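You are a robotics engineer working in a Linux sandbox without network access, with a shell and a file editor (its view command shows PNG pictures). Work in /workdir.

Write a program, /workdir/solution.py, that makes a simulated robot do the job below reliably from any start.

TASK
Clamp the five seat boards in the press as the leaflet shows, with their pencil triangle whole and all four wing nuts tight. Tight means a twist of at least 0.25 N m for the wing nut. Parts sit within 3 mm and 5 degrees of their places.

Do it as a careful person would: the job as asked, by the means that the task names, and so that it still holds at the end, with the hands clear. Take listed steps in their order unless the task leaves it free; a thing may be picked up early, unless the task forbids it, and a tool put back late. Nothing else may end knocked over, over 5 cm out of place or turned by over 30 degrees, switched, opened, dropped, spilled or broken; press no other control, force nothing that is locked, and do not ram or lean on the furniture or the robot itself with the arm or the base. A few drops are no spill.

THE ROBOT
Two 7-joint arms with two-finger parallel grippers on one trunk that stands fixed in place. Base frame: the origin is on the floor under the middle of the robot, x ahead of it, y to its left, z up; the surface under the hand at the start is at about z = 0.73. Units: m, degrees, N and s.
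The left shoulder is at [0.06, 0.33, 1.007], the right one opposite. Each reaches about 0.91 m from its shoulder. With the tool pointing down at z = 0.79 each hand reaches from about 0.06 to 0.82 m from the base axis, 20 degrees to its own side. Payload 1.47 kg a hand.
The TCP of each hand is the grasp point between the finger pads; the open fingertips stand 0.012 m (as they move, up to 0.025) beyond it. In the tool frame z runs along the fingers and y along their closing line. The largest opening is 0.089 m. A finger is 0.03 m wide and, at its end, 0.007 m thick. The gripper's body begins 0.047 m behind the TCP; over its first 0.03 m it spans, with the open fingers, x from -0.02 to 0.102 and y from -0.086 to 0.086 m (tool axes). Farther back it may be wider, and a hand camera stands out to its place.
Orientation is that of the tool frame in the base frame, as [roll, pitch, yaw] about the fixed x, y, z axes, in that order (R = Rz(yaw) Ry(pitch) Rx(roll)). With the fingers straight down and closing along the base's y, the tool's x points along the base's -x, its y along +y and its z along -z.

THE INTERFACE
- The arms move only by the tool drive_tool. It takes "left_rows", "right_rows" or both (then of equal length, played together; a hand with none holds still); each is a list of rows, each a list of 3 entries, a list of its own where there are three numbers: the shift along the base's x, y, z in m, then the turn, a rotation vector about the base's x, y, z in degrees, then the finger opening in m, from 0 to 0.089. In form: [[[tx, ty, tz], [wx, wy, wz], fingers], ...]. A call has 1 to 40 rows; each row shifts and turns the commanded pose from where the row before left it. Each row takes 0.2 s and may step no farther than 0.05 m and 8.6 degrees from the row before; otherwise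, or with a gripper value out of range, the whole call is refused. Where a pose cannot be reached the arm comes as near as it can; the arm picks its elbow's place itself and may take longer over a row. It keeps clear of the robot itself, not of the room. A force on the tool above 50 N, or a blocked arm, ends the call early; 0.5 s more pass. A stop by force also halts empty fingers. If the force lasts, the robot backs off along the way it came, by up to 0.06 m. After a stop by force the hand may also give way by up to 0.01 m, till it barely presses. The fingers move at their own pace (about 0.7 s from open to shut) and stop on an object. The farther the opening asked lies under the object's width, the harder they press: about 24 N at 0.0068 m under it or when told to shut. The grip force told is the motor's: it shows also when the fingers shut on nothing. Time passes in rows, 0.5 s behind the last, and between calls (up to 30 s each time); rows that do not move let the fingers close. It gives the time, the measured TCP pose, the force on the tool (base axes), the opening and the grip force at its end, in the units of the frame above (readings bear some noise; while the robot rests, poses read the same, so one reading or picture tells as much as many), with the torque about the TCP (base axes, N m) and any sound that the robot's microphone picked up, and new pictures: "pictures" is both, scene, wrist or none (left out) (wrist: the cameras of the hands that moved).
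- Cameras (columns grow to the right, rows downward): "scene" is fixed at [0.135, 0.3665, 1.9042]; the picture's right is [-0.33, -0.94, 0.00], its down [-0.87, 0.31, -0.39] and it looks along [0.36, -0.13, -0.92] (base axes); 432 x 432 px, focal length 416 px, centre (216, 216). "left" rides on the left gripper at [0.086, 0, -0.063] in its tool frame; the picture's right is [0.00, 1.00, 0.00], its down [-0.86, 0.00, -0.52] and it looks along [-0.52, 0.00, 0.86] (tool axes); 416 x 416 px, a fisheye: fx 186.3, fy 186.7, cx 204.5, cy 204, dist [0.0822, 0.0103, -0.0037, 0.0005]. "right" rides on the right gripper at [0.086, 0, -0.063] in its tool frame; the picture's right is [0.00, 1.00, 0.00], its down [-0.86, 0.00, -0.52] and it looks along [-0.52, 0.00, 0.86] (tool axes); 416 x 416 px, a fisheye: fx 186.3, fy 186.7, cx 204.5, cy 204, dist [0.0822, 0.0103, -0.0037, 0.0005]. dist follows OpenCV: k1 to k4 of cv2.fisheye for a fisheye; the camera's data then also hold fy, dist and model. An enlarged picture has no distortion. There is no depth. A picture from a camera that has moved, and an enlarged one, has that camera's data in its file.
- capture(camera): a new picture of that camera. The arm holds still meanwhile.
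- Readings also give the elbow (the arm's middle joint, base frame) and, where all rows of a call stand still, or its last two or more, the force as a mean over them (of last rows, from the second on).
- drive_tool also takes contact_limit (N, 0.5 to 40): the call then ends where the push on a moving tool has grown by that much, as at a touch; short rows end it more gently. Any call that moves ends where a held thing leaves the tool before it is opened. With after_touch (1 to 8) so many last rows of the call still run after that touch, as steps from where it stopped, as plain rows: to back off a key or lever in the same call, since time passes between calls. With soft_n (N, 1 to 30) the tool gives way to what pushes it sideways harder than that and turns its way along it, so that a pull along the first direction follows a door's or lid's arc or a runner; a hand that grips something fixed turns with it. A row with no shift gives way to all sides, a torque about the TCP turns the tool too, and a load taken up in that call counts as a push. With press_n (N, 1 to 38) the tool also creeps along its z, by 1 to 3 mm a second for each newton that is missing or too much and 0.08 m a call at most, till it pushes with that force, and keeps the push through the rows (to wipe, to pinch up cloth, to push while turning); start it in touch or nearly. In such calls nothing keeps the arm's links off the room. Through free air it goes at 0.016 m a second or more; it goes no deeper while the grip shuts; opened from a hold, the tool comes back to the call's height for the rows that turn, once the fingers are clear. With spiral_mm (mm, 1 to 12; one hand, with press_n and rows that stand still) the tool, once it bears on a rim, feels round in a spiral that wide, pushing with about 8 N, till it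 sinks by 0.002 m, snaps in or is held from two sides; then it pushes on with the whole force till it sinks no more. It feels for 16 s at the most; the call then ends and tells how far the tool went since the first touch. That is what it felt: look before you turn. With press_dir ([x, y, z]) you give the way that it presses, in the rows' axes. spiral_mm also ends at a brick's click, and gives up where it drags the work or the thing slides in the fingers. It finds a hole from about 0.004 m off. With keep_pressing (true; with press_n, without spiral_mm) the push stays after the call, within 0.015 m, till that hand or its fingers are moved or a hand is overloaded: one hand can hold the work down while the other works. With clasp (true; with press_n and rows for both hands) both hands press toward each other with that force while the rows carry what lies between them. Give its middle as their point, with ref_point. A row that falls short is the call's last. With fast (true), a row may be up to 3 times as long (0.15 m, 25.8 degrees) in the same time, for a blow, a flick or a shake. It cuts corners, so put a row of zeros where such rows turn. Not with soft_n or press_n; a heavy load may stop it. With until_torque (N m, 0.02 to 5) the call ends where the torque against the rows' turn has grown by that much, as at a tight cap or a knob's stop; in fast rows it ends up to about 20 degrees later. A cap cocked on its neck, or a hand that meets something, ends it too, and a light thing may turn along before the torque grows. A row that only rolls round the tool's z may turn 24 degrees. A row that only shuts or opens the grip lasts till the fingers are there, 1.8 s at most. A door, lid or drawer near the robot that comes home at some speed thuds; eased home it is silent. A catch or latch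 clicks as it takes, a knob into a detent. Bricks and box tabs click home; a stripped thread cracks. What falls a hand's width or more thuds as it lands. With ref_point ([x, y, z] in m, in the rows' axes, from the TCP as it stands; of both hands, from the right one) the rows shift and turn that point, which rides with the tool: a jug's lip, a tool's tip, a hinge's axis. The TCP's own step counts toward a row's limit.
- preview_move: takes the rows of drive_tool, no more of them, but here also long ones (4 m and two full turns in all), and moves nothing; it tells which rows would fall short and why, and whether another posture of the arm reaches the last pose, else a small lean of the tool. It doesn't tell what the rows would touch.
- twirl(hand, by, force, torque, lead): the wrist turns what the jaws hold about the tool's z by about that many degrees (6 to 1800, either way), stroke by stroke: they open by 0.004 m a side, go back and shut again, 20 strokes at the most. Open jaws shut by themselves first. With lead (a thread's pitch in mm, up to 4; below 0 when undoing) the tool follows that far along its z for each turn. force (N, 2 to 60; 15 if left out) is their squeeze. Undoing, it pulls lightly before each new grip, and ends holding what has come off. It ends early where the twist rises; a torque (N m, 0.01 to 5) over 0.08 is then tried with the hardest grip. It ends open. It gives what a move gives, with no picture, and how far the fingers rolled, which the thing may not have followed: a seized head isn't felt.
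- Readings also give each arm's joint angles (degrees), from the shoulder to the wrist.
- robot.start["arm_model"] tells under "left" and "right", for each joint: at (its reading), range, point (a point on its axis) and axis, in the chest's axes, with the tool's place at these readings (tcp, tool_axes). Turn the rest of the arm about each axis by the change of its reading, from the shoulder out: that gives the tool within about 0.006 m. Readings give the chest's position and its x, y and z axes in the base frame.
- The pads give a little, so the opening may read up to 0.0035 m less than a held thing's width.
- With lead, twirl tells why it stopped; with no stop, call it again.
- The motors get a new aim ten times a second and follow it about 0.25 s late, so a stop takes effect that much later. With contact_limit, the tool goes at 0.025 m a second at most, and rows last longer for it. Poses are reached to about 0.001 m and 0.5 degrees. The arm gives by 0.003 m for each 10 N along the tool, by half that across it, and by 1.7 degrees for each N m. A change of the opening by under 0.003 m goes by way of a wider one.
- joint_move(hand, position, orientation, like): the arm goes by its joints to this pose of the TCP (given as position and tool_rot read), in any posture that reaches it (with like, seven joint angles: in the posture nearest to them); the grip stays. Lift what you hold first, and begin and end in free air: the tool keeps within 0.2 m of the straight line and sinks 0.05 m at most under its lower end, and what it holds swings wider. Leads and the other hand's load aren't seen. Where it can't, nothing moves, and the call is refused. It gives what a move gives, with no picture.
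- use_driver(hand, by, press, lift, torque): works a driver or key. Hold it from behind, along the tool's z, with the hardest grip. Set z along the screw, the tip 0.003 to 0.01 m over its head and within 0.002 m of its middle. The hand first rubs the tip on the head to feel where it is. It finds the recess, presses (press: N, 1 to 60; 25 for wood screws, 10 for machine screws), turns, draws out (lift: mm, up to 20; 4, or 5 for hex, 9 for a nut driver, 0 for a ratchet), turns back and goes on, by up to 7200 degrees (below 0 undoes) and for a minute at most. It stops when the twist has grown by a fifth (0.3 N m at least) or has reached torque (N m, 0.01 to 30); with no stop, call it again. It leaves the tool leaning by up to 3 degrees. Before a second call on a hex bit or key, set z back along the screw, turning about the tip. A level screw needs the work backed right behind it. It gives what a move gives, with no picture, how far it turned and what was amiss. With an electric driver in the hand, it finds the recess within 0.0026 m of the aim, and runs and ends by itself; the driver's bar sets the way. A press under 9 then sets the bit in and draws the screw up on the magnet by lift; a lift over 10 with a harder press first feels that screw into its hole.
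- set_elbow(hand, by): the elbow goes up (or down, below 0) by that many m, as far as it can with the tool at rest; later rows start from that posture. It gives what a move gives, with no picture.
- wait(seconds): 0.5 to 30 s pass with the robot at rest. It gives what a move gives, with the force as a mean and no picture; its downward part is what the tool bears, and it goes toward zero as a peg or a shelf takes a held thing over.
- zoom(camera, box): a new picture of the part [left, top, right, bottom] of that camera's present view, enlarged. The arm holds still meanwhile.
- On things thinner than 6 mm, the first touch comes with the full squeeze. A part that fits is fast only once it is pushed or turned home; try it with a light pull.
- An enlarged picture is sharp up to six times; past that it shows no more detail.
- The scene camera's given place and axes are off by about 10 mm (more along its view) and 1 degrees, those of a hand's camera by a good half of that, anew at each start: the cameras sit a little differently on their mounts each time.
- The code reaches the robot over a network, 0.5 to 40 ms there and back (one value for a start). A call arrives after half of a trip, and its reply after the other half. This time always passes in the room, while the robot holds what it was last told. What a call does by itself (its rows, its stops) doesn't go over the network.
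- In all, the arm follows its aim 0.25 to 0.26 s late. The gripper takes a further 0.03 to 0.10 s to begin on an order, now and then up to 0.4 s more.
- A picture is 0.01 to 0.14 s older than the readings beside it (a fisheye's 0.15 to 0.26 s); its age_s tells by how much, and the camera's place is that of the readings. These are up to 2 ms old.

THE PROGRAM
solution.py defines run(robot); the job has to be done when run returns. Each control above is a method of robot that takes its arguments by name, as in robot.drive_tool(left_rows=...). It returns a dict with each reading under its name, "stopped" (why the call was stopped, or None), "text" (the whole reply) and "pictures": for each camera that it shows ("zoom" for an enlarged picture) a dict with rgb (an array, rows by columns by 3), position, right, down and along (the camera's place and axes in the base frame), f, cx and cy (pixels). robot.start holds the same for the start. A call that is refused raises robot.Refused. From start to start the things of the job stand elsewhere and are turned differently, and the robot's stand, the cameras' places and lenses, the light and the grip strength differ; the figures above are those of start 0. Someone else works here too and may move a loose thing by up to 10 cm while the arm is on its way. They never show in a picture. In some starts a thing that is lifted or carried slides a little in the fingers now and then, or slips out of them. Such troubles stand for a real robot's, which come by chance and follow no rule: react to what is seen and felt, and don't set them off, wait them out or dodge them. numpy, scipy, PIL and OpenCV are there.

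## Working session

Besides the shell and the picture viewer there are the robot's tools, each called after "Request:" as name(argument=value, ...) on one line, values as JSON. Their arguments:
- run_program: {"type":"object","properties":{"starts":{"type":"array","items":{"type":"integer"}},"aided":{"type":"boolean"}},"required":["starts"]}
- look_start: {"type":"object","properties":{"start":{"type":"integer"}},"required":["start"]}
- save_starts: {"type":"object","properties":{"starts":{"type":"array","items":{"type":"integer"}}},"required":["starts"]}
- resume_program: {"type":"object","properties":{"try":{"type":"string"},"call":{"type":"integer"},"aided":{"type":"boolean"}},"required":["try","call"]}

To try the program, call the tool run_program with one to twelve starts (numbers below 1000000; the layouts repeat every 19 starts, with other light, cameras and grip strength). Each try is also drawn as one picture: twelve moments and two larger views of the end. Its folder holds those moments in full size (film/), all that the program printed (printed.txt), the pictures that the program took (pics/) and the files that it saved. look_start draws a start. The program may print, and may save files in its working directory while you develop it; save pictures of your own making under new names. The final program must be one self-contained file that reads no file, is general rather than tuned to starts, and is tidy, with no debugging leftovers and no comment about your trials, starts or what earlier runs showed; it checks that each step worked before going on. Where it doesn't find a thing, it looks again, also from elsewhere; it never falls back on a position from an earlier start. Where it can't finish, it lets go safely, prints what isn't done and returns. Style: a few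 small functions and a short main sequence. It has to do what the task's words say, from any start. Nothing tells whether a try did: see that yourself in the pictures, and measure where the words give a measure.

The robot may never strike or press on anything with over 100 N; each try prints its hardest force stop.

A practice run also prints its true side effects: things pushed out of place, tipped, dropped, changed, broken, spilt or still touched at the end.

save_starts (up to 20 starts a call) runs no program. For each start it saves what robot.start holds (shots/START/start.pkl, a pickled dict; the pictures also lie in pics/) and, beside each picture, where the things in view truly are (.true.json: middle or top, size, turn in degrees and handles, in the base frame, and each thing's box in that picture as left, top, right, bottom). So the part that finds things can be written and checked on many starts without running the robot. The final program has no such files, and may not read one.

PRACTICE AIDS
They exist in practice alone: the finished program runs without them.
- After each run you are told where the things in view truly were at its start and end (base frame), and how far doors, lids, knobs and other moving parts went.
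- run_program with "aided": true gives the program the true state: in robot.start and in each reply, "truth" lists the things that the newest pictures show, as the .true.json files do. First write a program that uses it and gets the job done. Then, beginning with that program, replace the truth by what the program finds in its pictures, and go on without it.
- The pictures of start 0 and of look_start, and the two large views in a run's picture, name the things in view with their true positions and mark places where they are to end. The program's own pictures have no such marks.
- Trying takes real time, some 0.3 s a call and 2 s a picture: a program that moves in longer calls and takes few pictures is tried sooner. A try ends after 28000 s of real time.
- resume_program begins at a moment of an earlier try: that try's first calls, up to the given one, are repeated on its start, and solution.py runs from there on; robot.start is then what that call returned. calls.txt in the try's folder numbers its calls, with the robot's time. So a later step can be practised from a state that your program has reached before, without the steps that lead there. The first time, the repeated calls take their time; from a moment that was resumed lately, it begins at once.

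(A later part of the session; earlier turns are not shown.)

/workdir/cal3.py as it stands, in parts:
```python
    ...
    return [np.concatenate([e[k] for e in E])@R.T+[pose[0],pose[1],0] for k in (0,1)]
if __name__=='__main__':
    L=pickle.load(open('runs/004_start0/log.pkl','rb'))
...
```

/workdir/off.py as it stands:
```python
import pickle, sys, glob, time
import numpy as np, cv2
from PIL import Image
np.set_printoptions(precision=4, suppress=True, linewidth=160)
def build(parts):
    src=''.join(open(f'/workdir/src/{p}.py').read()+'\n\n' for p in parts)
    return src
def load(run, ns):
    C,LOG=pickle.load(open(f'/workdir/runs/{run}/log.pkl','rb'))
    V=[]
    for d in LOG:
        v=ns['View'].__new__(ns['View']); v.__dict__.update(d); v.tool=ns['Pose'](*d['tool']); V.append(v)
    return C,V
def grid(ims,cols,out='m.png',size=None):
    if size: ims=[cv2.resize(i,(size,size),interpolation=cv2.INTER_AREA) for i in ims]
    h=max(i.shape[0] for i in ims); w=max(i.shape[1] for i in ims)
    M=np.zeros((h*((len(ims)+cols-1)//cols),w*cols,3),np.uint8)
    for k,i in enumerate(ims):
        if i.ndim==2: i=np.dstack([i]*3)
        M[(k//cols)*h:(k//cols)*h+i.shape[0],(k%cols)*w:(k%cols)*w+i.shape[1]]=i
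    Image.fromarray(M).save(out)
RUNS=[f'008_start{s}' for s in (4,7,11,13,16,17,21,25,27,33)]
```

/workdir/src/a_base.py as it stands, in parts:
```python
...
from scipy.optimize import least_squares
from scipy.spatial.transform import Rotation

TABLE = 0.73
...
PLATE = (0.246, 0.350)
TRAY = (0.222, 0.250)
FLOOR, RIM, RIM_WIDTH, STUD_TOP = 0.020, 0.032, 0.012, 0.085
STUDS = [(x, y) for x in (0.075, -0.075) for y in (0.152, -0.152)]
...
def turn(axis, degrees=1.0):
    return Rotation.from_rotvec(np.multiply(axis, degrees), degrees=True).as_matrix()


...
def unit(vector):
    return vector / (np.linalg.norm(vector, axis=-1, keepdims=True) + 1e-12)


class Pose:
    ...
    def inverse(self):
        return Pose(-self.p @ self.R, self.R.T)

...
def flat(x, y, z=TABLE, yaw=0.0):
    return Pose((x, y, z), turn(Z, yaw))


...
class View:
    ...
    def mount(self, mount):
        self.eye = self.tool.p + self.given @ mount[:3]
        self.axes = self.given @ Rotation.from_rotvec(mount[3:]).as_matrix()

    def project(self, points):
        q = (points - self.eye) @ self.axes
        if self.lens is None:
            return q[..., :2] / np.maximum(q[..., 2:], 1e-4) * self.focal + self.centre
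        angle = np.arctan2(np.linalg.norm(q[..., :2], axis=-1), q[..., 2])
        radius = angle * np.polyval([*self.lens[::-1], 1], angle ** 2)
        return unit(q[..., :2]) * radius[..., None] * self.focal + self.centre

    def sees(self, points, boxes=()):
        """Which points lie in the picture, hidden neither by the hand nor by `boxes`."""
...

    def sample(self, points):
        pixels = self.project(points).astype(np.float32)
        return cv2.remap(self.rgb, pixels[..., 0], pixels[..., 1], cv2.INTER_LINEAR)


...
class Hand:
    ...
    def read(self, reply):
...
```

View /workdir/m.png

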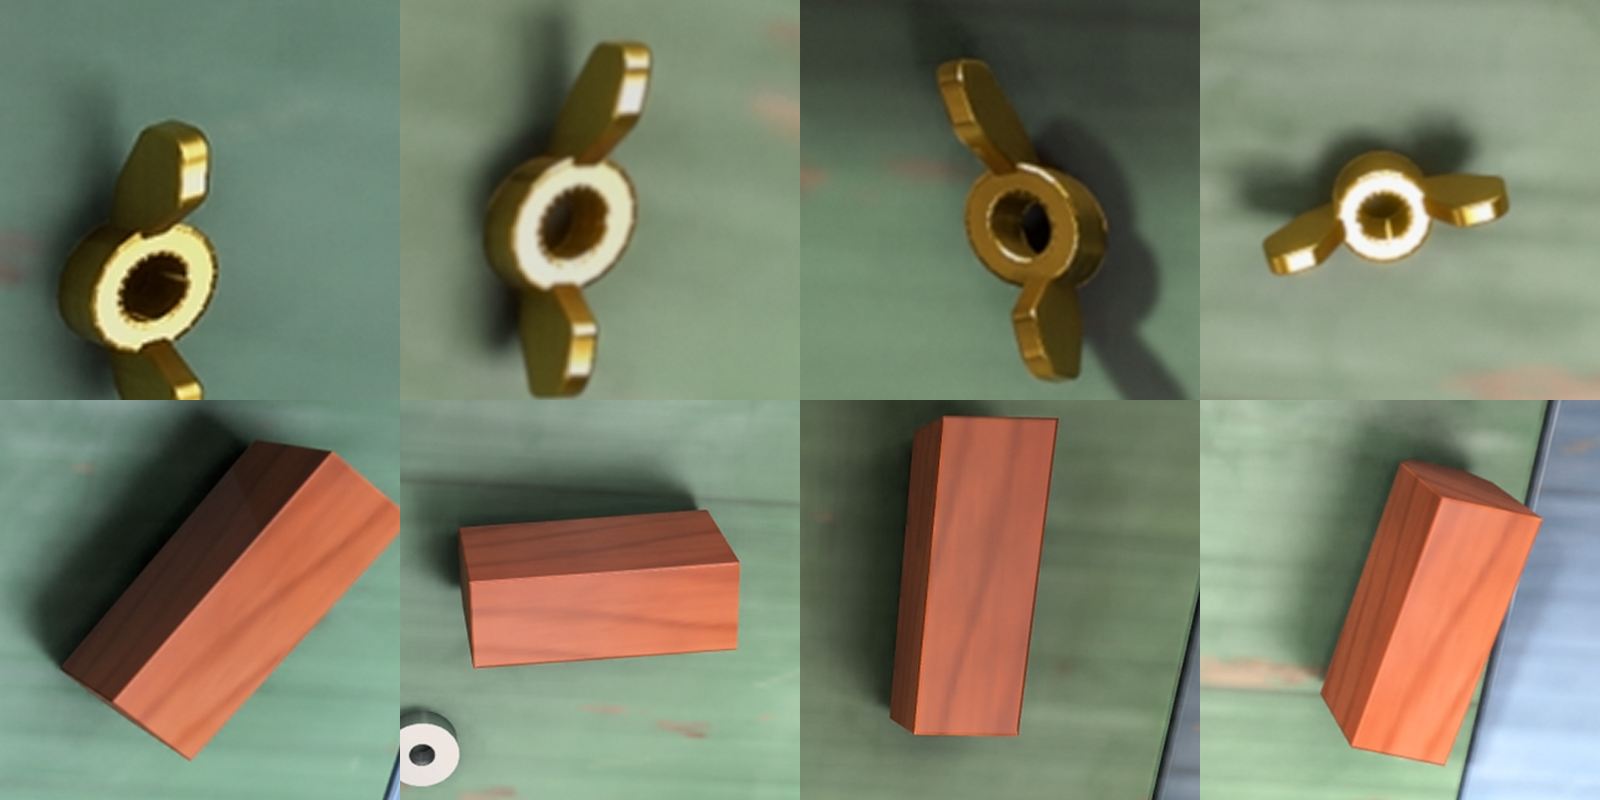

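```bash
cd /workdir && python - <<'EOF'
import re
s=open('src/a_base.py').read()
s=s.replace("from scipy.spatial.transform import Rotation","from scipy.spatial import ConvexHull\nfrom scipy.spatial.transform import Rotation")
s=s.replace('''    def sample(self, points):
        pixels = self.project(points).astype(np.float32)
        return cv2.remap(self.rgb, pixels[..., 0], pixels[..., 1], cv2.INTER_LINEAR)
''','''    def colours(self, pixels):
        pixels = pixels.astype(np.float32)
        return cv2.remap(self.rgb.astype(np.float32), pixels[..., 0], pixels[..., 1],
                         cv2.INTER_LINEAR)
''')
open('src/a_base.py','w').write(s)
EOF
cat > src/b_shapes.py <<'EOF'
# ---------------------------------------------------------------- shapes

class Solid:
    """A convex solid. An edge is a row of two ends and the normals of the faces that meet."""

    def __init__(self, corners, piece=0.012):
        hull = ConvexHull(corners)
        self.planes, edges = hull.equations, []
        for face, k in np.ndindex(hull.neighbors.shape):
            other = hull.neighbors[face, k]
            normals = self.planes[[face, other], :3]
            if other > face and normals[0] @ normals[1] < 0.9999:
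                a, b = hull.points[np.delete(hull.simplices[face], k)]
                cuts = np.linspace(a, b, int(np.linalg.norm(b - a) / piece) + 2)
                edges += [(p, q, *normals) for p, q in zip(cuts, cuts[1:])]
        self.edges = np.array(edges)

    def hides(self, eye, points):
        height = points @ self.planes[:, :3].T + self.planes[:, 3] - 0.0002
        rate = (eye - points) @ self.planes[:, :3].T + 1e-12
        cross = -height / rate
        return np.where(rate < 0, cross, 0).max(1).clip(0) < np.where(rate > 0, cross, 1).min(1)


def block(length, width, bottom, top, x=0.0, y=0.0):
    corners = itertools.product((x - length / 2, x + length / 2),
                                (y - width / 2, y + width / 2), (bottom, top))
    return Solid(np.array(list(corners)))


def circle(radius, centre, count):
    angles = np.linspace(0, 2 * np.pi, count + 1)
    radius *= 2 / (1 + np.cos(np.pi / count))
    return centre + radius * np.stack([np.cos(angles), np.sin(angles), 0 * angles], 1)


def cylinder(radius, height, count=20):
    return Solid(np.vstack([circle(radius, z * Z, count)[1:] for z in (0, height)]), 0.004)


def ring(radius, centre, count=10):
    """The edges of a circle that shows from above."""
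    points = circle(radius, np.array(centre), count)
    return np.array([(p, q, Z, -Z) for p, q in zip(points, points[1:])])


class Shape:
    def __init__(self, solids, rings=()):
        self.solids, self.rings = solids, list(rings)

    def edges(self, eye):
        """The ends of the edges that show from `eye`."""
        shown = [edges[:, :2] for edges in self.rings if eye[2] > edges[0, 0, 2]]
        for solid in self.solids:
            edges, middle = solid.edges, solid.edges[:, :2].mean(1)
            facing = (edges[:, 2:] * (eye - middle)[:, None]).sum(2) > 0
            sharp = (edges[:, 2] * edges[:, 3]).sum(1) < 0.6
            keep = (facing[:, 0] != facing[:, 1]) | (facing[:, 0] & sharp)
            for other in self.solids:
                if other is not solid:
                    keep &= ~other.hides(eye, middle)
            shown.append(edges[keep, :2])
        return np.concatenate(shown)


def press_shape():
    walls = [block(RIM_WIDTH, TRAY[1] + 2 * RIM_WIDTH, FLOOR, RIM, x=s * (TRAY[0] + RIM_WIDTH) / 2)
             for s in (1, -1)]
    walls += [block(TRAY[0], RIM_WIDTH, FLOOR, RIM, y=s * (TRAY[1] + RIM_WIDTH) / 2)
              for s in (1, -1)]
    return Shape([block(*PLATE, 0, FLOOR)] + walls,
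                 [ring(0.003, (x, y, STUD_TOP), 12) for x, y in STUDS])


PRESS = press_shape()


# ---------------------------------------------------------------- fitting shapes to pictures

class Edges:
    """How strong the picture's edges are across those of a posed shape, within `reach`."""

    def __init__(self, view, shape, pose, reach, boxes=()):
        ends = shape.edges(pose.inverse()(view.eye))
        pixels = view.project(pose(ends))
        keep = view.sees(pose(ends), boxes).all(1)
        keep &= np.linalg.norm(pixels[:, 1] - pixels[:, 0], axis=1) > 2
        self.view, self.points, pixels = view, ends[keep].mean(1), pixels[keep]
        self.pixels = view.project(pose(self.points))
        self.normals = unit(pixels[:, 1] - pixels[:, 0]) @ [[0, 1], [-1, 0]]
        self.scale = view.focal[0] / np.linalg.norm(pose(self.points) - view.eye, axis=1)
        self.offsets, self.strength = np.linspace(-reach, reach, 3), np.zeros((0, 3))
        if not keep.any():
            return
        step = 0.6 / np.median(self.scale)
        self.offsets = step * np.arange(-int(reach / step) - 3, int(reach / step) + 4)
        along = np.linspace(pixels[:, 0], pixels[:, 1], 12)[1:-1, :, None]
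        across = (self.normals * self.scale[:, None])[:, None] * self.offsets[:, None]
        colours = np.mean([np.sqrt(view.colours(start + across)) for start in along], 0)
        self.strength = np.linalg.norm(gaussian_filter1d(colours, 1.8, 1, 1, mode="nearest"), axis=2)

    def shift(self, pose):
        """How far each edge moves across itself, in metres, when the shape has this pose."""
        return ((self.view.project(pose(self.points)) - self.pixels) * self.normals).sum(1) / self.scale

    def peaks(self):
        """The offset of the likeliest edge in each profile, and whether there is one."""
        left, middle, right = self.strength[:, :-2], self.strength[:, 1:-1], self.strength[:, 2:]
        nearness = np.exp(-1.2 * (self.offsets[1:-1] / self.offsets[-1]) ** 2)
        score = middle * nearness * (middle >= np.maximum(left, right))
        best = np.arange(len(score)), score.argmax(1)
        bend = np.minimum(left[best] - 2 * middle[best] + right[best], -1e-9)
        between = np.clip(0.5 * (left[best] - right[best]) / bend, -0.5, 0.5)
        step = self.offsets[1] - self.offsets[0]
        return self.offsets[best[1] + 1] + between * step, score[best] > 0.05


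def search(view, shape, model, spans, boxes=()):
    """The three numbers, each within its span, for which model(numbers) lies best on edges."""
    probe = Edges(view, shape, model(np.zeros(3)), 0.001, boxes)
    slopes = np.array([probe.shift(model(row / 10)) * 10 for row in np.diag(spans)])
    reaches = np.abs(slopes).max(1, initial=0)
    edges = Edges(view, shape, model(np.zeros(3)), min(reaches.sum(), 1.6 * reaches.max()), boxes)
    step = edges.offsets[1] - edges.offsets[0]
    counts = np.clip(reaches / (1.5 * step), 1, 13).astype(int)
    blur = max(1, 0.4 * (reaches / counts).max() / step)
    merit = gaussian_filter1d(edges.strength / (edges.strength + 0.25), blur, 1)
    grid = np.array(list(itertools.product(*[np.linspace(-1, 1, 2 * n + 1) for n in counts])))
    index = np.clip((grid @ slopes - edges.offsets[0]) / step + 0.5, 0, len(edges.offsets) - 1)
    return grid[merit[np.arange(len(merit)), index.astype(int)].sum(1).argmax()] * spans


def refine(views, shape, model, guess, spans, reaches=(0.002, 0.001), boxes=()):
    """Least squares on the nearest edges. Returns the numbers, the share of edges that fit
    and the count of those."""
    for reach in reaches:
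        edges = [Edges(view, shape, model(guess), reach, boxes) for view in views]
        peaks, found = map(np.concatenate, zip(*[e.peaks() for e in edges]))
        slack = np.concatenate([0.0001 + 0.4 / e.scale for e in edges])

        def misses(numbers):
            pose = model(numbers)
            return (np.concatenate([e.shift(pose) for e in edges]) - peaks) / slack

        guess = least_squares(lambda x: np.r_[misses(x)[found], 0.5 * x / spans], guess,
                              x_scale=spans, loss="cauchy", max_nfev=25).x
    fitting = found & (np.abs(misses(guess)) < 2.5)
    return guess, fitting.sum() / max(len(fitting), 1), fitting.sum()


def sliding(pose):
    """The model of a thing that may shift and turn on its support."""
    return lambda n: flat(*pose.p + (n[0], n[1], 0), pose.yaw + n[2])
EOF
cat > t_cal.py <<'EOF'
from off import *
exec(build(['a_base','b_shapes']))
def draw(v,shape,pose,boxes=(),s=2,col=(255,0,255)):
    im=cv2.resize(v.rgb,None,fx=s,fy=s,interpolation=cv2.INTER_CUBIC)
    e=pose(shape.edges(pose.inverse()(v.eye))); e=e[v.sees(e,boxes).all(1)]
    for a,b in (v.project(e)+0.5)*s-0.5:
        cv2.line(im,tuple(((a*.75+b*.25)*16).astype(int)),tuple(((a*.25+b*.75)*16).astype(int)),col,1,cv2.LINE_AA,4)
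    return im
def calibrate(wide,close,mount,press):
    spans=np.array([0.01]*3+[0.02]*3+[0.03,0.03,5])
    def model(n):
        for v in wide+close: v.mount(mount+n[:6])
        return sliding(press)(n[6:])
    model(np.zeros(9))
    corners=np.array([(x,y,RIM) for x,y in STUDS]); marks=[]
    for v in wide:
        n=search(v,PRESS,sliding(press),np.array([0.016,0.016,2.5]))
        marks.append(v.project(sliding(press)(n)(corners)))
    def miss(n):
        pose=model(n)
        return np.r_[np.ravel([v.project(pose(corners))-m for v,m in zip(wide,marks)])/1.5,n/spans]
    n=least_squares(miss,np.zeros(9),x_scale=spans,loss='soft_l1').x
    n0=n.copy()
    n,s1,_=refine(wide,PRESS,model,n,spans,(0.004,0.002))
    n1=n.copy()
    n,s2,c=refine(wide+close,PRESS,model,n,spans,(0.002,0.001))
    print('   ',(n0-n)[[0,1,2,6,7]]*1000,(n1-n)[[0,1,2,6,7]]*1000,round(s1,2),round(s2,2),c)
    return mount+n[:6],model(n)
if __name__=='__main__':
  out={}
  for r in RUNS:
    C,V=load(r,globals()); out[r]={}
    for h in ('left','right'):
        t=time.time()
        wide=[v for v in V if v.hand==h and v.tag=='cal']; close=[v for v in V if v.hand==h and v.tag=='stud']
        m,P=calibrate(wide,close,wide[0].mount0,flat(*C))
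        print(r,h,(m-wide[0].mount0)*1000,P.p[:2]*1000,round(P.yaw,2),round(time.time()-t,1))
        out[r][h]=(m,P.p,P.yaw)
  pickle.dump(out,open('cal.pkl','wb'))
EOF
python t_cal.py
```

```text
    [  3.6674 -10.8937  -4.782   -0.1321   0.5552] [ 0.5208  0.4566 -0.129  -0.2282  0.3549] 0.65 0.53 866
008_start4 left [-4.4586  7.772   4.8881 12.9612 22.9856  5.176 ] [640.2192  34.8547] 0.71 0.6
    [-2.069  -0.3835 -3.4186 -1.2858 -1.3561] [-0.573  -0.025   0.117   0.1291 -0.1056] 0.86 0.71 1127
008_start4 right [  5.9048   2.0123   6.5202   3.8963 -25.9136  24.9395] [645.9965  46.5082] -1.95 0.6
    [-0.5605  0.0622  3.9947  0.5444 -0.2881] [ 0.5709  0.2193  0.5859  0.3718 -0.1291] 0.94 0.86 1413
008_start7 left [ 5.2685  5.6636 -1.5386 -8.2977  3.8586  1.9072] [645.0417 146.8169] 0.28 0.5
    [-2.485  -1.844  -1.2383  0.4173  0.3634] [ 1.621  -0.8764  0.0843  0.7296  0.1306] 0.91 0.83 1349
008_start7 right [ 5.3759 -0.0639 -0.0244  8.5737 -8.5679  0.2262] [645.3118 147.3835] -0.19 0.6
    [ 2.6934  3.5182 -5.2504 -1.1848  4.1955] [ 1.9482 -0.3949 -2.8225 -0.918   0.8681] 0.81 0.83 1359
008_start11 left [ 3.5705 -5.8152  3.9733  4.5246 -0.1889 -5.1833] [645.2781  46.7045] -0.08 0.5
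    [ 2.497  -0.9188  0.3202  0.9505 -0.4699] [-0.4028  0.0211  0.2743  0.5481 -0.5608] 0.92 0.76 1227
008_start11 right [ 1.3941  4.7975  2.5277 -1.529   7.0983 -7.1103] [646.6467  46.2597] 0.15 0.5
    [-0.8987  5.2194  9.0495 -3.0291  0.6278] [-0.5614  0.3694  0.7833  0.4149 -0.3505] 0.93 0.85 1413
008_start13 left [-0.4302  0.3267 -7.0976 -5.6599  7.7995 -6.0582] [644.9833 146.2443] 0.37 0.5
    [ 1.5838  7.0746  4.0252 -0.5112  1.4773] [-1.1969 -2.9295 -0.042   0.4835  0.161 ] 0.71 0.61 1019
008_start13 right [-6.4118 -4.756  -1.3759 -9.6962  7.1101 -2.2369] [642.3023 142.562 ] -0.5 0.7
    [-1.2894 -0.208  -7.1996 -2.1886  2.4734] [ 0.437  -0.9771 -0.4413  0.4556  0.0638] 0.92 0.81 1326
008_start16 left [-3.9622 -0.8548  6.8561  8.3494  0.0667 10.6984] [645.1473  46.5528] -0.54 0.5
    [-11.1175   3.6949   1.7016  -0.8318  -2.7974] [ 0.4297  0.1017 -0.484   0.2099  0.0626] 0.64 0.59 951
008_start16 right [ 12.3416  -4.2309  -1.6953  -4.9339 -50.9116  44.6332] [639.4619  49.5967] -3.34 0.6
    [-7.2256  7.6331  3.5409 -0.9536 -0.5642] [-0.0434 -1.3937  0.5197 -0.0244  0.0935] 0.66 0.58 951
008_start17 left [  5.1484 -14.695   -4.8546 -24.2222 -29.9995  66.635 ] [637.5048  41.466 ] -3.98 0.6
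    [ 1.8404  4.305   3.7383 -1.1901 -1.4342] [ 0.6024 -0.8066 -0.2322  0.5303 -0.0572] 0.9 0.78 1242
008_start17 right [-0.4563  1.2427 -2.2707 -7.719   4.2308 -4.3539] [645.5556  46.8918] 0.37 0.6
    [ 1.0158 -2.0867  2.7959  0.0667 -0.5665] [ 0.662   0.3301  0.3979 -0.1508 -0.0508] 0.94 0.8 1309
008_start21 left [ 3.8049 -0.2974 -3.9411  3.3929 -6.3085  9.101 ] [645.7622  46.8359] -0.13 0.5
    [-3.5749  1.6427  1.6089 -2.0827 -1.1262] [ 1.711  -1.7402 -0.2761  0.0587  0.0791] 0.95 0.81 1312
008_start21 right [  9.0509  -7.5507  -6.5513   3.705  -17.206    0.3135] [645.3986  46.3137] -0.57 0.5
    [ 0.5752 -1.333  -0.363  -0.136   0.1054] [ 0.1699 -0.7785 -0.2312  0.0612  0.2182] 0.95 0.84 1389
008_start25 left [ 2.73   -5.3721 -2.4045  4.1713 -1.8123 15.1655] [645.3005 196.9245] -1.08 0.4
    [-0.3493  4.6277  2.8404 -1.5723 -1.1654] [ 0.6517 -0.4434  0.1854  0.3558 -0.1955] 0.96 0.82 1395
008_start25 right [-4.0621  0.3087 -1.7183 -4.8041 -4.7143  4.061 ] [645.7188 196.8695] -0.11 0.6
    [-1.8868 -3.7357  1.4944  0.1955 -0.3137] [-0.425  -1.4375 -0.2642  0.1887 -0.0229] 0.97 0.85 1418
008_start27 left [ 0.9249  1.5715 -2.5561  6.8522 -8.765   5.619 ] [695.1179 146.8902] -0.54 0.7
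    [ 3.8607  3.3166 -3.9358 -3.1744 -0.4381] [ 1.2768 -1.4136 -0.5499 -0.0185 -0.0788] 0.9 0.77 1248
008_start27 right [  8.9879  -1.9831   6.7763 -12.9591  14.0666  10.099 ] [694.7056 147.0966] -0.2 0.6
    [-3.8833  0.337   0.6728  0.6107 -0.1191] [ 0.2883 -0.8029 -0.4723  0.4239  0.0128] 0.91 0.83 1382
008_start33 left [  2.3567  -4.6583  -2.6265   0.9983 -18.2057   9.8043] [645.5183 147.3808] -0.38 0.6
    [ 3.5156 -1.0248 -3.6982 -0.2354  1.2669] [ 1.2872  0.3    -0.1054  0.2476  0.2159] 0.89 0.79 1306
008_start33 right [-6.3374 -1.419   3.2794  5.2467  5.4364  7.4563] [644.8743 147.3898] 0.12 0.6
```

```bash
cd /workdir && cat > src/c_map.py <<'EOF'
class Map:
    """A picture laid out on a level plane, with colours taken relative to the table's green."""
    STEP = 0.002

    def __init__(self, view, centre, half, height, boxes=()):
        steps = np.arange(-int(half / self.STEP), int(half / self.STEP) + 1) * self.STEP
        grid = np.meshgrid(centre[0] + steps, centre[1] + steps, TABLE + height)
        self.points = np.stack(grid, -1)[:, :, 0]
        self.seen = view.sees(self.points, boxes)
        self.tint = view.tint(view.colours(view.project(self.points)))

    def match(self, paint, length, width, yaws):
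        """How well a bare-edged rectangle of this paint fits at each point, and at which yaw."""
        reach = int(np.hypot(length, width) / 2 / self.STEP) + 6
        offsets = np.stack(np.meshgrid(*[np.arange(-reach, reach + 1) * self.STEP] * 2), -1)
        paint, scores = np.where(self.seen, paint, 0.35).astype(np.float32), []
        for yaw in yaws:
            outside = np.abs(offsets @ turn(Z, yaw)[:2, :2]) - (length / 2, width / 2)
            inside = outside.max(-1) < 0
            ends, sides = [(outside[..., k] > 0.002) & (outside[..., k] < 0.011)
                           & (outside[..., 1 - k] < 0) for k in (0, 1)]
            kernel = inside / inside.sum() - 0.3 * ends / ends.sum() - 0.7 * sides / sides.sum()
            scores.append(cv2.filter2D(paint, -1, kernel.astype(np.float32)))
        return np.max(scores, 0), yaws[np.argmax(scores, 0)]
EOF
python - <<'EOF'
s=open('/workdir/src/a_base.py').read()
s=s.replace('''        return cv2.remap(self.rgb.astype(np.float32), pixels[..., 0], pixels[..., 1],
                         cv2.INTER_LINEAR)
''','''        return cv2.remap(self.rgb.astype(np.float32), pixels[..., 0], pixels[..., 1],
                         cv2.INTER_LINEAR)

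    def tint(self, colours):
        """Redness and blueness beyond those of the greenest parts of the picture."""
        def ratios(rgb):
            logs = np.log(rgb + 3.0)
            return logs[..., ::2] - logs[..., 1:2]

        pixels = cv2.resize(self.rgb, (52, 52), interpolation=cv2.INTER_AREA).reshape(-1, 3)
        lit = ratios(pixels[pixels[:, 1] > 30])
        green = np.median(lit[np.argsort(lit.max(1))[:len(lit) // 6]], 0)
        return ratios(colours) - green
''')
open('/workdir/src/a_base.py','w').write(s)
EOF
cat > t_map.py <<'EOF'
from off import *
exec(build(['a_base','b_shapes','c_map']))
ims=[]
for r in RUNS[int(sys.argv[1]):int(sys.argv[2])]:
    C,V=load(r,globals())
    S=[v for v in V if v.tag=='survey']
    for v,c in zip([V[0]]+S,[C,(0.7,0.45),(0.5,0.4),(0.7,-0.25),(0.5,-0.25)]):
        m=Map(v,c,0.32,0.015)
        t=m.tint
        im=np.dstack([t[...,0]*200+50,100-t[...,1]*100,t[...,1]*300+50]).clip(0,255).astype(np.uint8)*m.seen[...,None]
        ims.append(im.transpose(1,0,2)[::-1,::-1])
grid(ims,5)
EOF
python t_map.py 0 5
```

```text
(no output)
```

View /workdir/m.png

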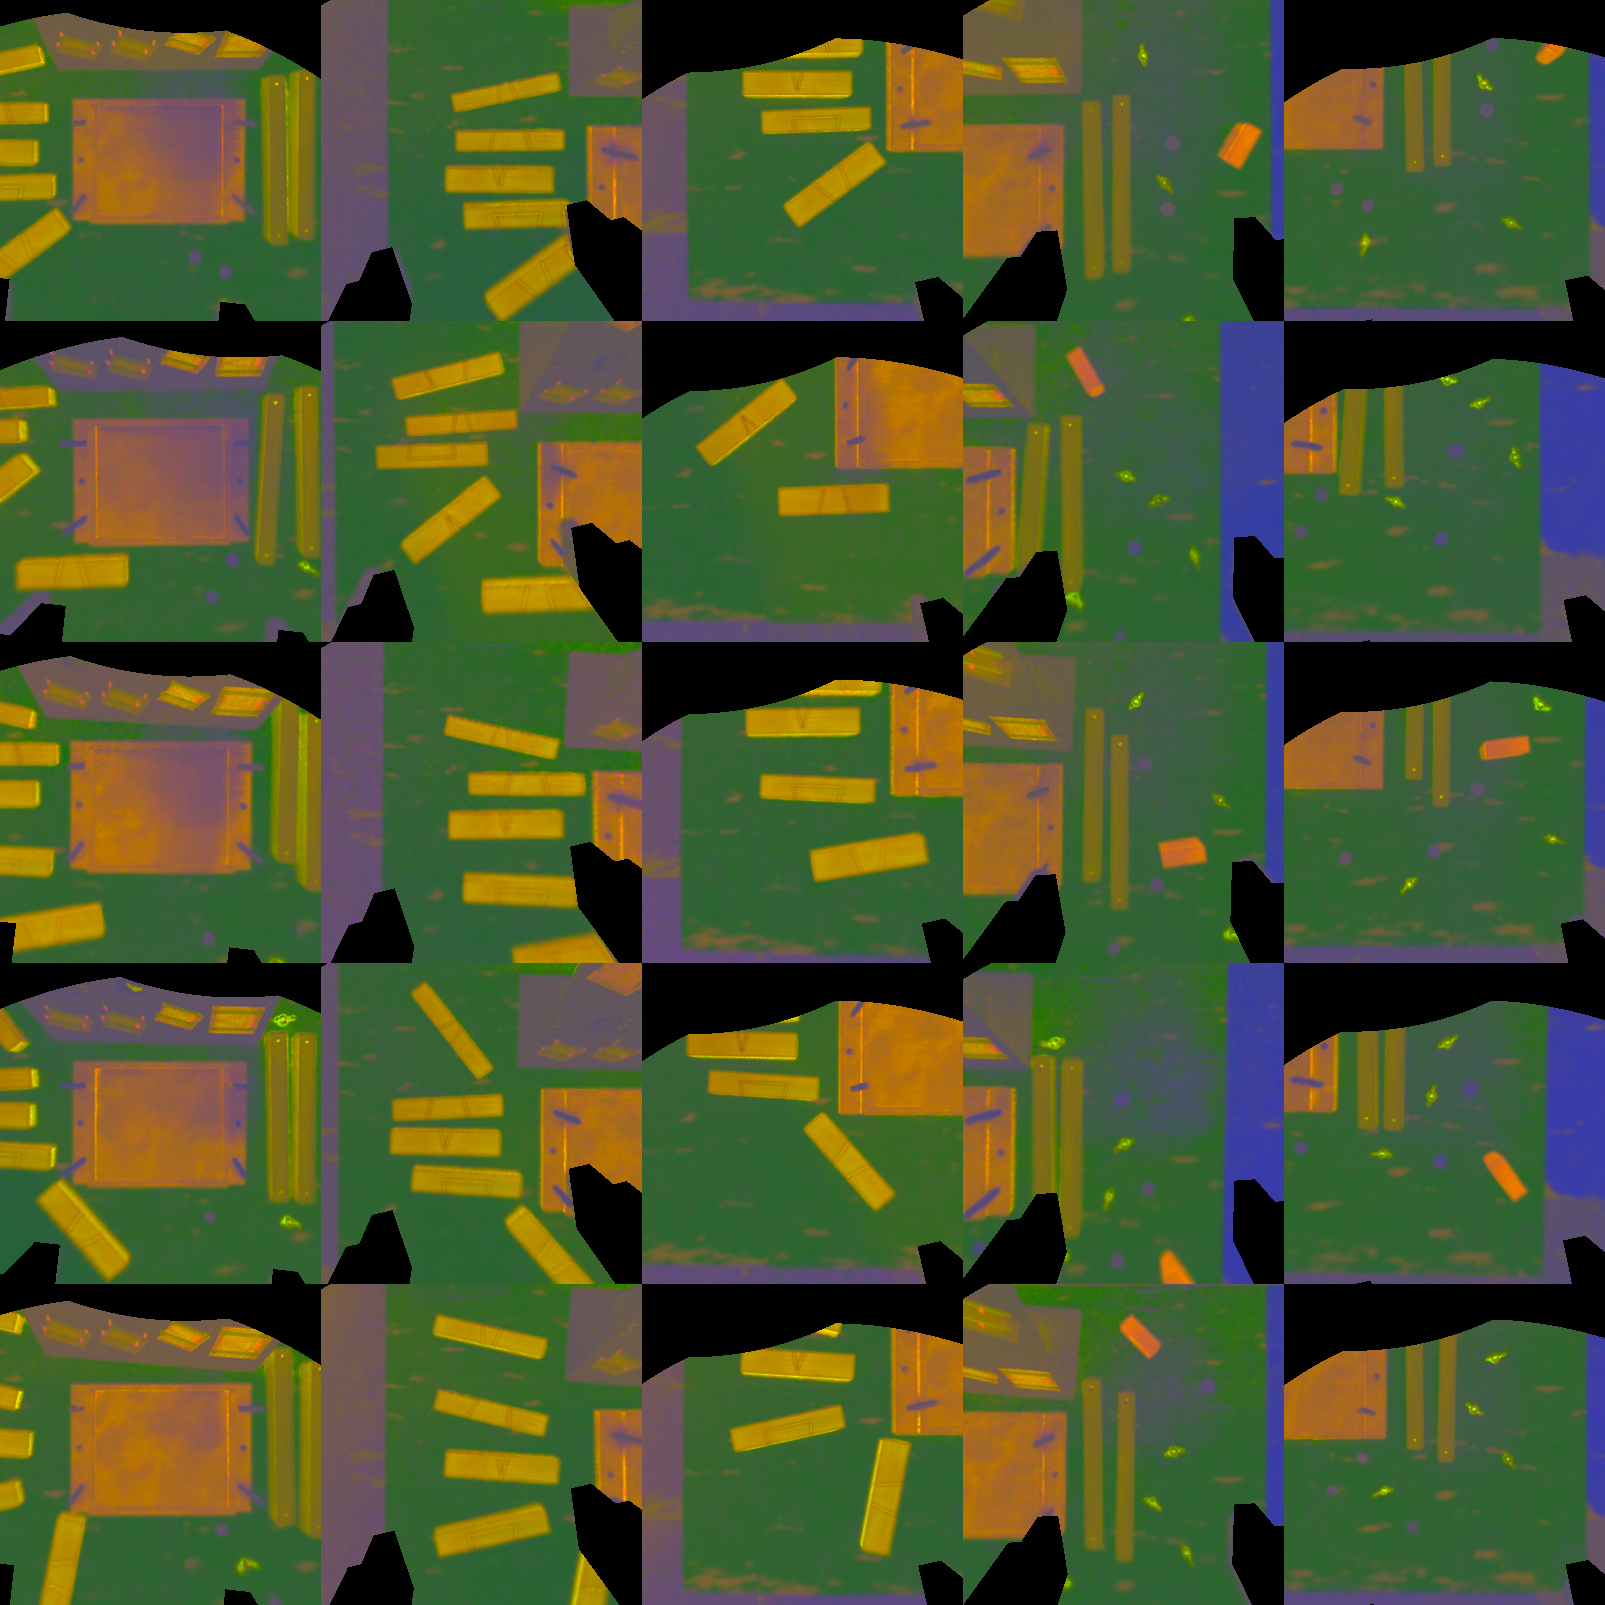

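```bash
cd /workdir && cat > t_cal.py <<'EOF'
from off import *
exec(build(['a_base','b_shapes','c_map']))
def draw(v,shape,pose,boxes=(),s=2,col=(255,0,255)):
    im=cv2.resize(v.rgb,None,fx=s,fy=s,interpolation=cv2.INTER_CUBIC)
    e=pose(shape.edges(pose.inverse()(v.eye))); e=e[v.sees(e,boxes).all(1)]
    for a,b in (v.project(e)+0.5)*s-0.5:
        cv2.line(im,tuple(((a*.75+b*.25)*16).astype(int)),tuple(((a*.25+b*.75)*16).astype(int)),col,1,cv2.LINE_AA,4)
    return im
def spot_press(view,near,half):
    layout=Map(view,near,half,FLOOR+0.003)
    red,blue=layout.tint[...,0],layout.tint[...,1]
    score,yaw=layout.match(np.clip((red-0.15)/0.2,0,1)*(blue>-0.2),PLATE[0]+0.004,PLATE[1],np.arange(-6,7,1.0))
    best=np.unravel_index(score.argmax(),score.shape)
    return flat(*layout.points[best][:2],yaw=yaw[best]),score[best]
def calibrate(wide,more,close,mount,press):
    spans=np.array([0.006]*3+[0.012]*3+[0.03,0.03,2])
    def model(n):
        for v in wide+more+close: v.mount(mount+n[:6])
        return sliding(press)(n[6:])
    model(np.zeros(9))
    corners=np.array([(x,y,FLOOR) for x,y in STUDS]); marks=[]; sc=[]
    for v in wide:
        pose,s=spot_press(v,press.p,0.26); sc.append(s)
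        marks.append(v.project(pose(corners)))
    def miss(n):
        pose=model(n)
        return np.r_[np.ravel([v.project(pose(corners))-m for v,m in zip(wide,marks)])/1.5,n/spans]
    n=least_squares(miss,np.zeros(9),x_scale=spans,loss='soft_l1').x
    n0=n.copy()
    n,s1,_=refine(wide+more,PRESS,model,n,spans,(0.005,0.003,0.002))
    n1=n.copy()
    n,s2,c=refine(wide+more+close,PRESS,model,n,spans,(0.002,0.001))
    print('   ',np.round(sc,2),((n0-n)[[0,1,2,6,7]]*1000).round(1),((n1-n)[[0,1,2,6,7]]*1000).round(1),round(s1,2),round(s2,2),c)
    return mount+n[:6],model(n)
if __name__=='__main__':
  out={}
  for r in RUNS:
    C,V=load(r,globals()); out[r]={}
    for h in ('left','right'):
        t=time.time()
        wide=[v for v in V if v.hand==h and v.tag=='cal']; close=[v for v in V if v.hand==h and v.tag=='stud']
        more=[v for v in V if v.hand==h and v.tag in('survey','press')]
        m,P=calibrate(wide,more,close,wide[0].mount0,flat(*C))
        print(r,h,((m-wide[0].mount0)*1000).round(1),(P.p[:2]*1000).round(2),round(P.yaw,2),round(time.time()-t,1))
        out[r][h]=(m,P.p,P.yaw)
  pickle.dump(out,open('cal.pkl','wb'))
EOF
python t_cal.py
```

```text
    [0.91 0.92 0.87 0.91] [ 1.3  1.2 -1.8 -4.  -0.6] [-0.  -0.4 -0.9 -0.1  0. ] 0.71 0.62 1368
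008_start4 left [-2.6 -2.7  0.7 -3.3  9.1 -3.7] [649.69  40.83] 0.53 1.6
    [0.84 0.86 0.81 0.87] [ 1.7 -4.8 -5.1 -0.3  0.2] [ 0.1  1.1  0.3  0.1 -0.3] 0.87 0.75 1451
008_start4 right [ 3.2  2.9  6.8  6.7 -8.1  0.9] [645.98  46.55] -0.23 1.2
    [0.88 0.94 0.89 0.92] [-0.9 -1.4  4.2  0.7  4. ] [ 0.2 -0.1  0.5  0.4 -0.2] 0.92 0.88 1979
008_start7 left [ 5.5  5.5 -1.7 -9.2  1.2  6.9] [645.04 146.89] -0.03 1.2
    [0.87 0.91 0.77 0.9 ] [-1.8 -2.2 -0.5  0.4  1.9] [1.7 1.5 0.4 0.6 0.2] 0.89 0.84 1622
008_start7 right [ 5.4 -0.2 -0.2  8.1 -7.  -4.4] [645.3  147.26] 0.07 1.2
    [0.8  0.86 0.76 0.77] [-0.7  4.  -5.5 -0.4  0.1] [ 0.   0.5  0.5  0.5 -0.2] 0.9 0.82 1847
008_start11 left [ 3.5 -6.9  4.2  1.2  0.8 -5.1] [645.7   46.41] -0.06 1.2
    [0.91 0.89 0.86 0.91] [ 0.8 -0.9 -0.6  0.7 -0.4] [ 0.   0.4  0.5  0.6 -0.4] 0.93 0.81 1594
008_start11 right [ 0.5  4.9  2.6 -1.2  7.5 -2.3] [646.41  46.33] -0.08 1.2
    [0.91 0.93 0.9  0.91] [-1.3 -1.9  6.   0.3 -4.3] [ 0.1  1.3  0.7  0.2 -0.4] 0.92 0.87 1989
008_start13 left [-0.   0.4 -7.  -5.7  4.   1. ] [645.02 146.34] -0.09 1.1
    [0.69 0.86 0.64 0.73] [ 4.6  4.6  1.9 -1.4  2.2] [ 0.2 -2.3 -0.8  0.3 -0.3] 0.7 0.65 1269
008_start13 right [ -6.1  -5.7  -1.4 -12.4   1.2  12.7] [642.47 142.86] -1.38 1.4
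    [0.79 0.8  0.74 0.79] [ 5.1  3.  -1.4 -1.3  0.7] [ 1.3 -1.  -0.3  0.   0. ] 0.67 0.69 1554
008_start16 left [  3.5  -2.3   2.4   6.2  -3.8 -10.4] [639.11  45.53] 0.51 1.3
    [0.92 0.92 0.86 0.88] [-0.5 -6.7  5.9  0.4  1.9] [ 1.1  0.9  0.4  0.5 -0.3] 0.93 0.83 1638
008_start16 right [  4.2  -2.2 -11.2   4.8  -7.9  -6.5] [645.51  46.81] -0.06 1.2
    [0.9  0.88 0.83 0.91] [-0.2 -6.6  9.6 -1.  -2. ] [ 0.8 -0.4 -0.1  0.1 -0.3] 0.88 0.82 1847
008_start17 left [ -1.4  -3.6 -14.9   5.2   2.4  11.7] [645.56  47.3 ] -0.03 1.3
    [0.91 0.94 0.87 0.93] [0.4 0.3 3.5 0.7 1.5] [ 0.6 -0.5 -0.5  0.5 -0.2] 0.88 0.82 1583
008_start17 right [ 0.5  1.3 -2.  -7.6 -1.7  2.9] [645.5   47.05] -0.12 1.2
    [0.95 0.95 0.91 0.94] [ 1.2 -2.6  2.  -0.1 -1.2] [ 0.9 -0.4  0.4 -0.1 -0.1] 0.92 0.83 1881
008_start21 left [ 3.3 -0.7 -4.2  1.9 -4.8  9. ] [645.83  46.82] -0.08 1.1
    [0.95 0.95 0.93 0.95] [-4.2 -1.9  0.2  0.7 -1.2] [ 0.9 -0.5  0.   0.1 -0.1] 0.92 0.83 1651
008_start21 right [  8.2  -7.7  -6.6   3.3 -11.4  -8.6] [645.5   46.26] 0.04 1.1
    [0.95 0.96 0.93 0.92] [ 1.8 -1.1 -0.5  0.1  0.4] [-0.1 -0.3  0.   0.   0.1] 0.91 0.84 1936
008_start25 left [ 1.7 -5.8 -2.5  2.6  8.2 -5.3] [645.33 196.92] 0.21 1.1
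    [0.91 0.95 0.89 0.93] [0.7 0.7 2.9 1.4 0.6] [ 1.2  0.3  0.4  0.2 -0.1] 0.95 0.84 1633
008_start25 right [-4.   0.3 -1.8 -4.9 -5.4  5. ] [645.72 196.87] -0.16 1.1
    [0.94 0.94 0.93 0.94] [-2.3 -4.3  1.7  1.3 -0.9] [ 0.6 -0.1 -0.2 -0.   0.1] 0.95 0.87 1966
008_start27 left [ 0.6  1.3 -2.8  5.8 -4.5 -3.4] [695.01 146.86] 0.03 1.1
    [0.83 0.51 0.83 0.92] [-5.1  2.9 -3.7 -5.5 -1.5] [ 4.1  5.9  0.7 -0.2 -0.1] 0.7 0.73 1344
008_start27 right [ 9.5  1.5  6.7 -3.2 13.   3.7] [694.51 147.18] -0.16 1.4
    [0.89 0.93 0.88 0.92] [-4.  -0.7  0.4 -0.   1.4] [ 0.4 -0.2 -0.2  0.5  0. ] 0.87 0.82 1874
008_start33 left [  2.1  -4.9  -3.1  -0.6 -14.1   1.8] [645.42 147.5 ] 0.12 1.1
    [0.86 0.88 0.76 0.86] [ 3.6  0.7 -3.2 -0.9 -0.5] [ 2.3  0.9 -0.1  0.1  0.1] 0.88 0.8 1567
008_start33 right [-5.5 -1.5  3.2  4.8  2.8  7.9] [644.95 147.39] 0.01 1.2
```

```bash
cd /workdir && cat > t2.py <<'EOF'
from t_cal import *
cal=pickle.load(open('cal.pkl','rb'))
ims=[]
for r,h in (('008_start4','left'),('008_start13','right'),('008_start16','left')):
    C,V=load(r,globals()); m,p,yaw=cal[r][h]
    for v in V:
        if v.hand==h and v.tag=='cal':
            v.mount(m); ims.append(draw(v,PRESS,flat(*p,yaw))[40:600,136:696])
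    print([ (v.focal,v.centre,v.lens) for v in V if v.hand==h and v.tag=='cal'][0], [v.mount0 for v in V if v.hand==h][0])
grid(ims,4,size=480)
EOF
python t2.py
```

```text
(array([186.3, 186.7]), array([204.25, 203.75]), array([ 0.0822,  0.0103, -0.0037,  0.0005])) [ 0.0006 -0.0422 -0.0979  0.      0.      0.    ]
(array([186.3, 186.7]), array([204.25, 203.75]), array([ 0.0822,  0.0103, -0.0037,  0.0005])) [ 0.0002 -0.0394 -0.099   0.      0.      0.    ]
(array([186.3, 186.7]), array([204.25, 203.75]), array([ 0.0822,  0.0103, -0.0037,  0.0005])) [-0.0007 -0.0414 -0.0976  0.      0.      0.    ]
```

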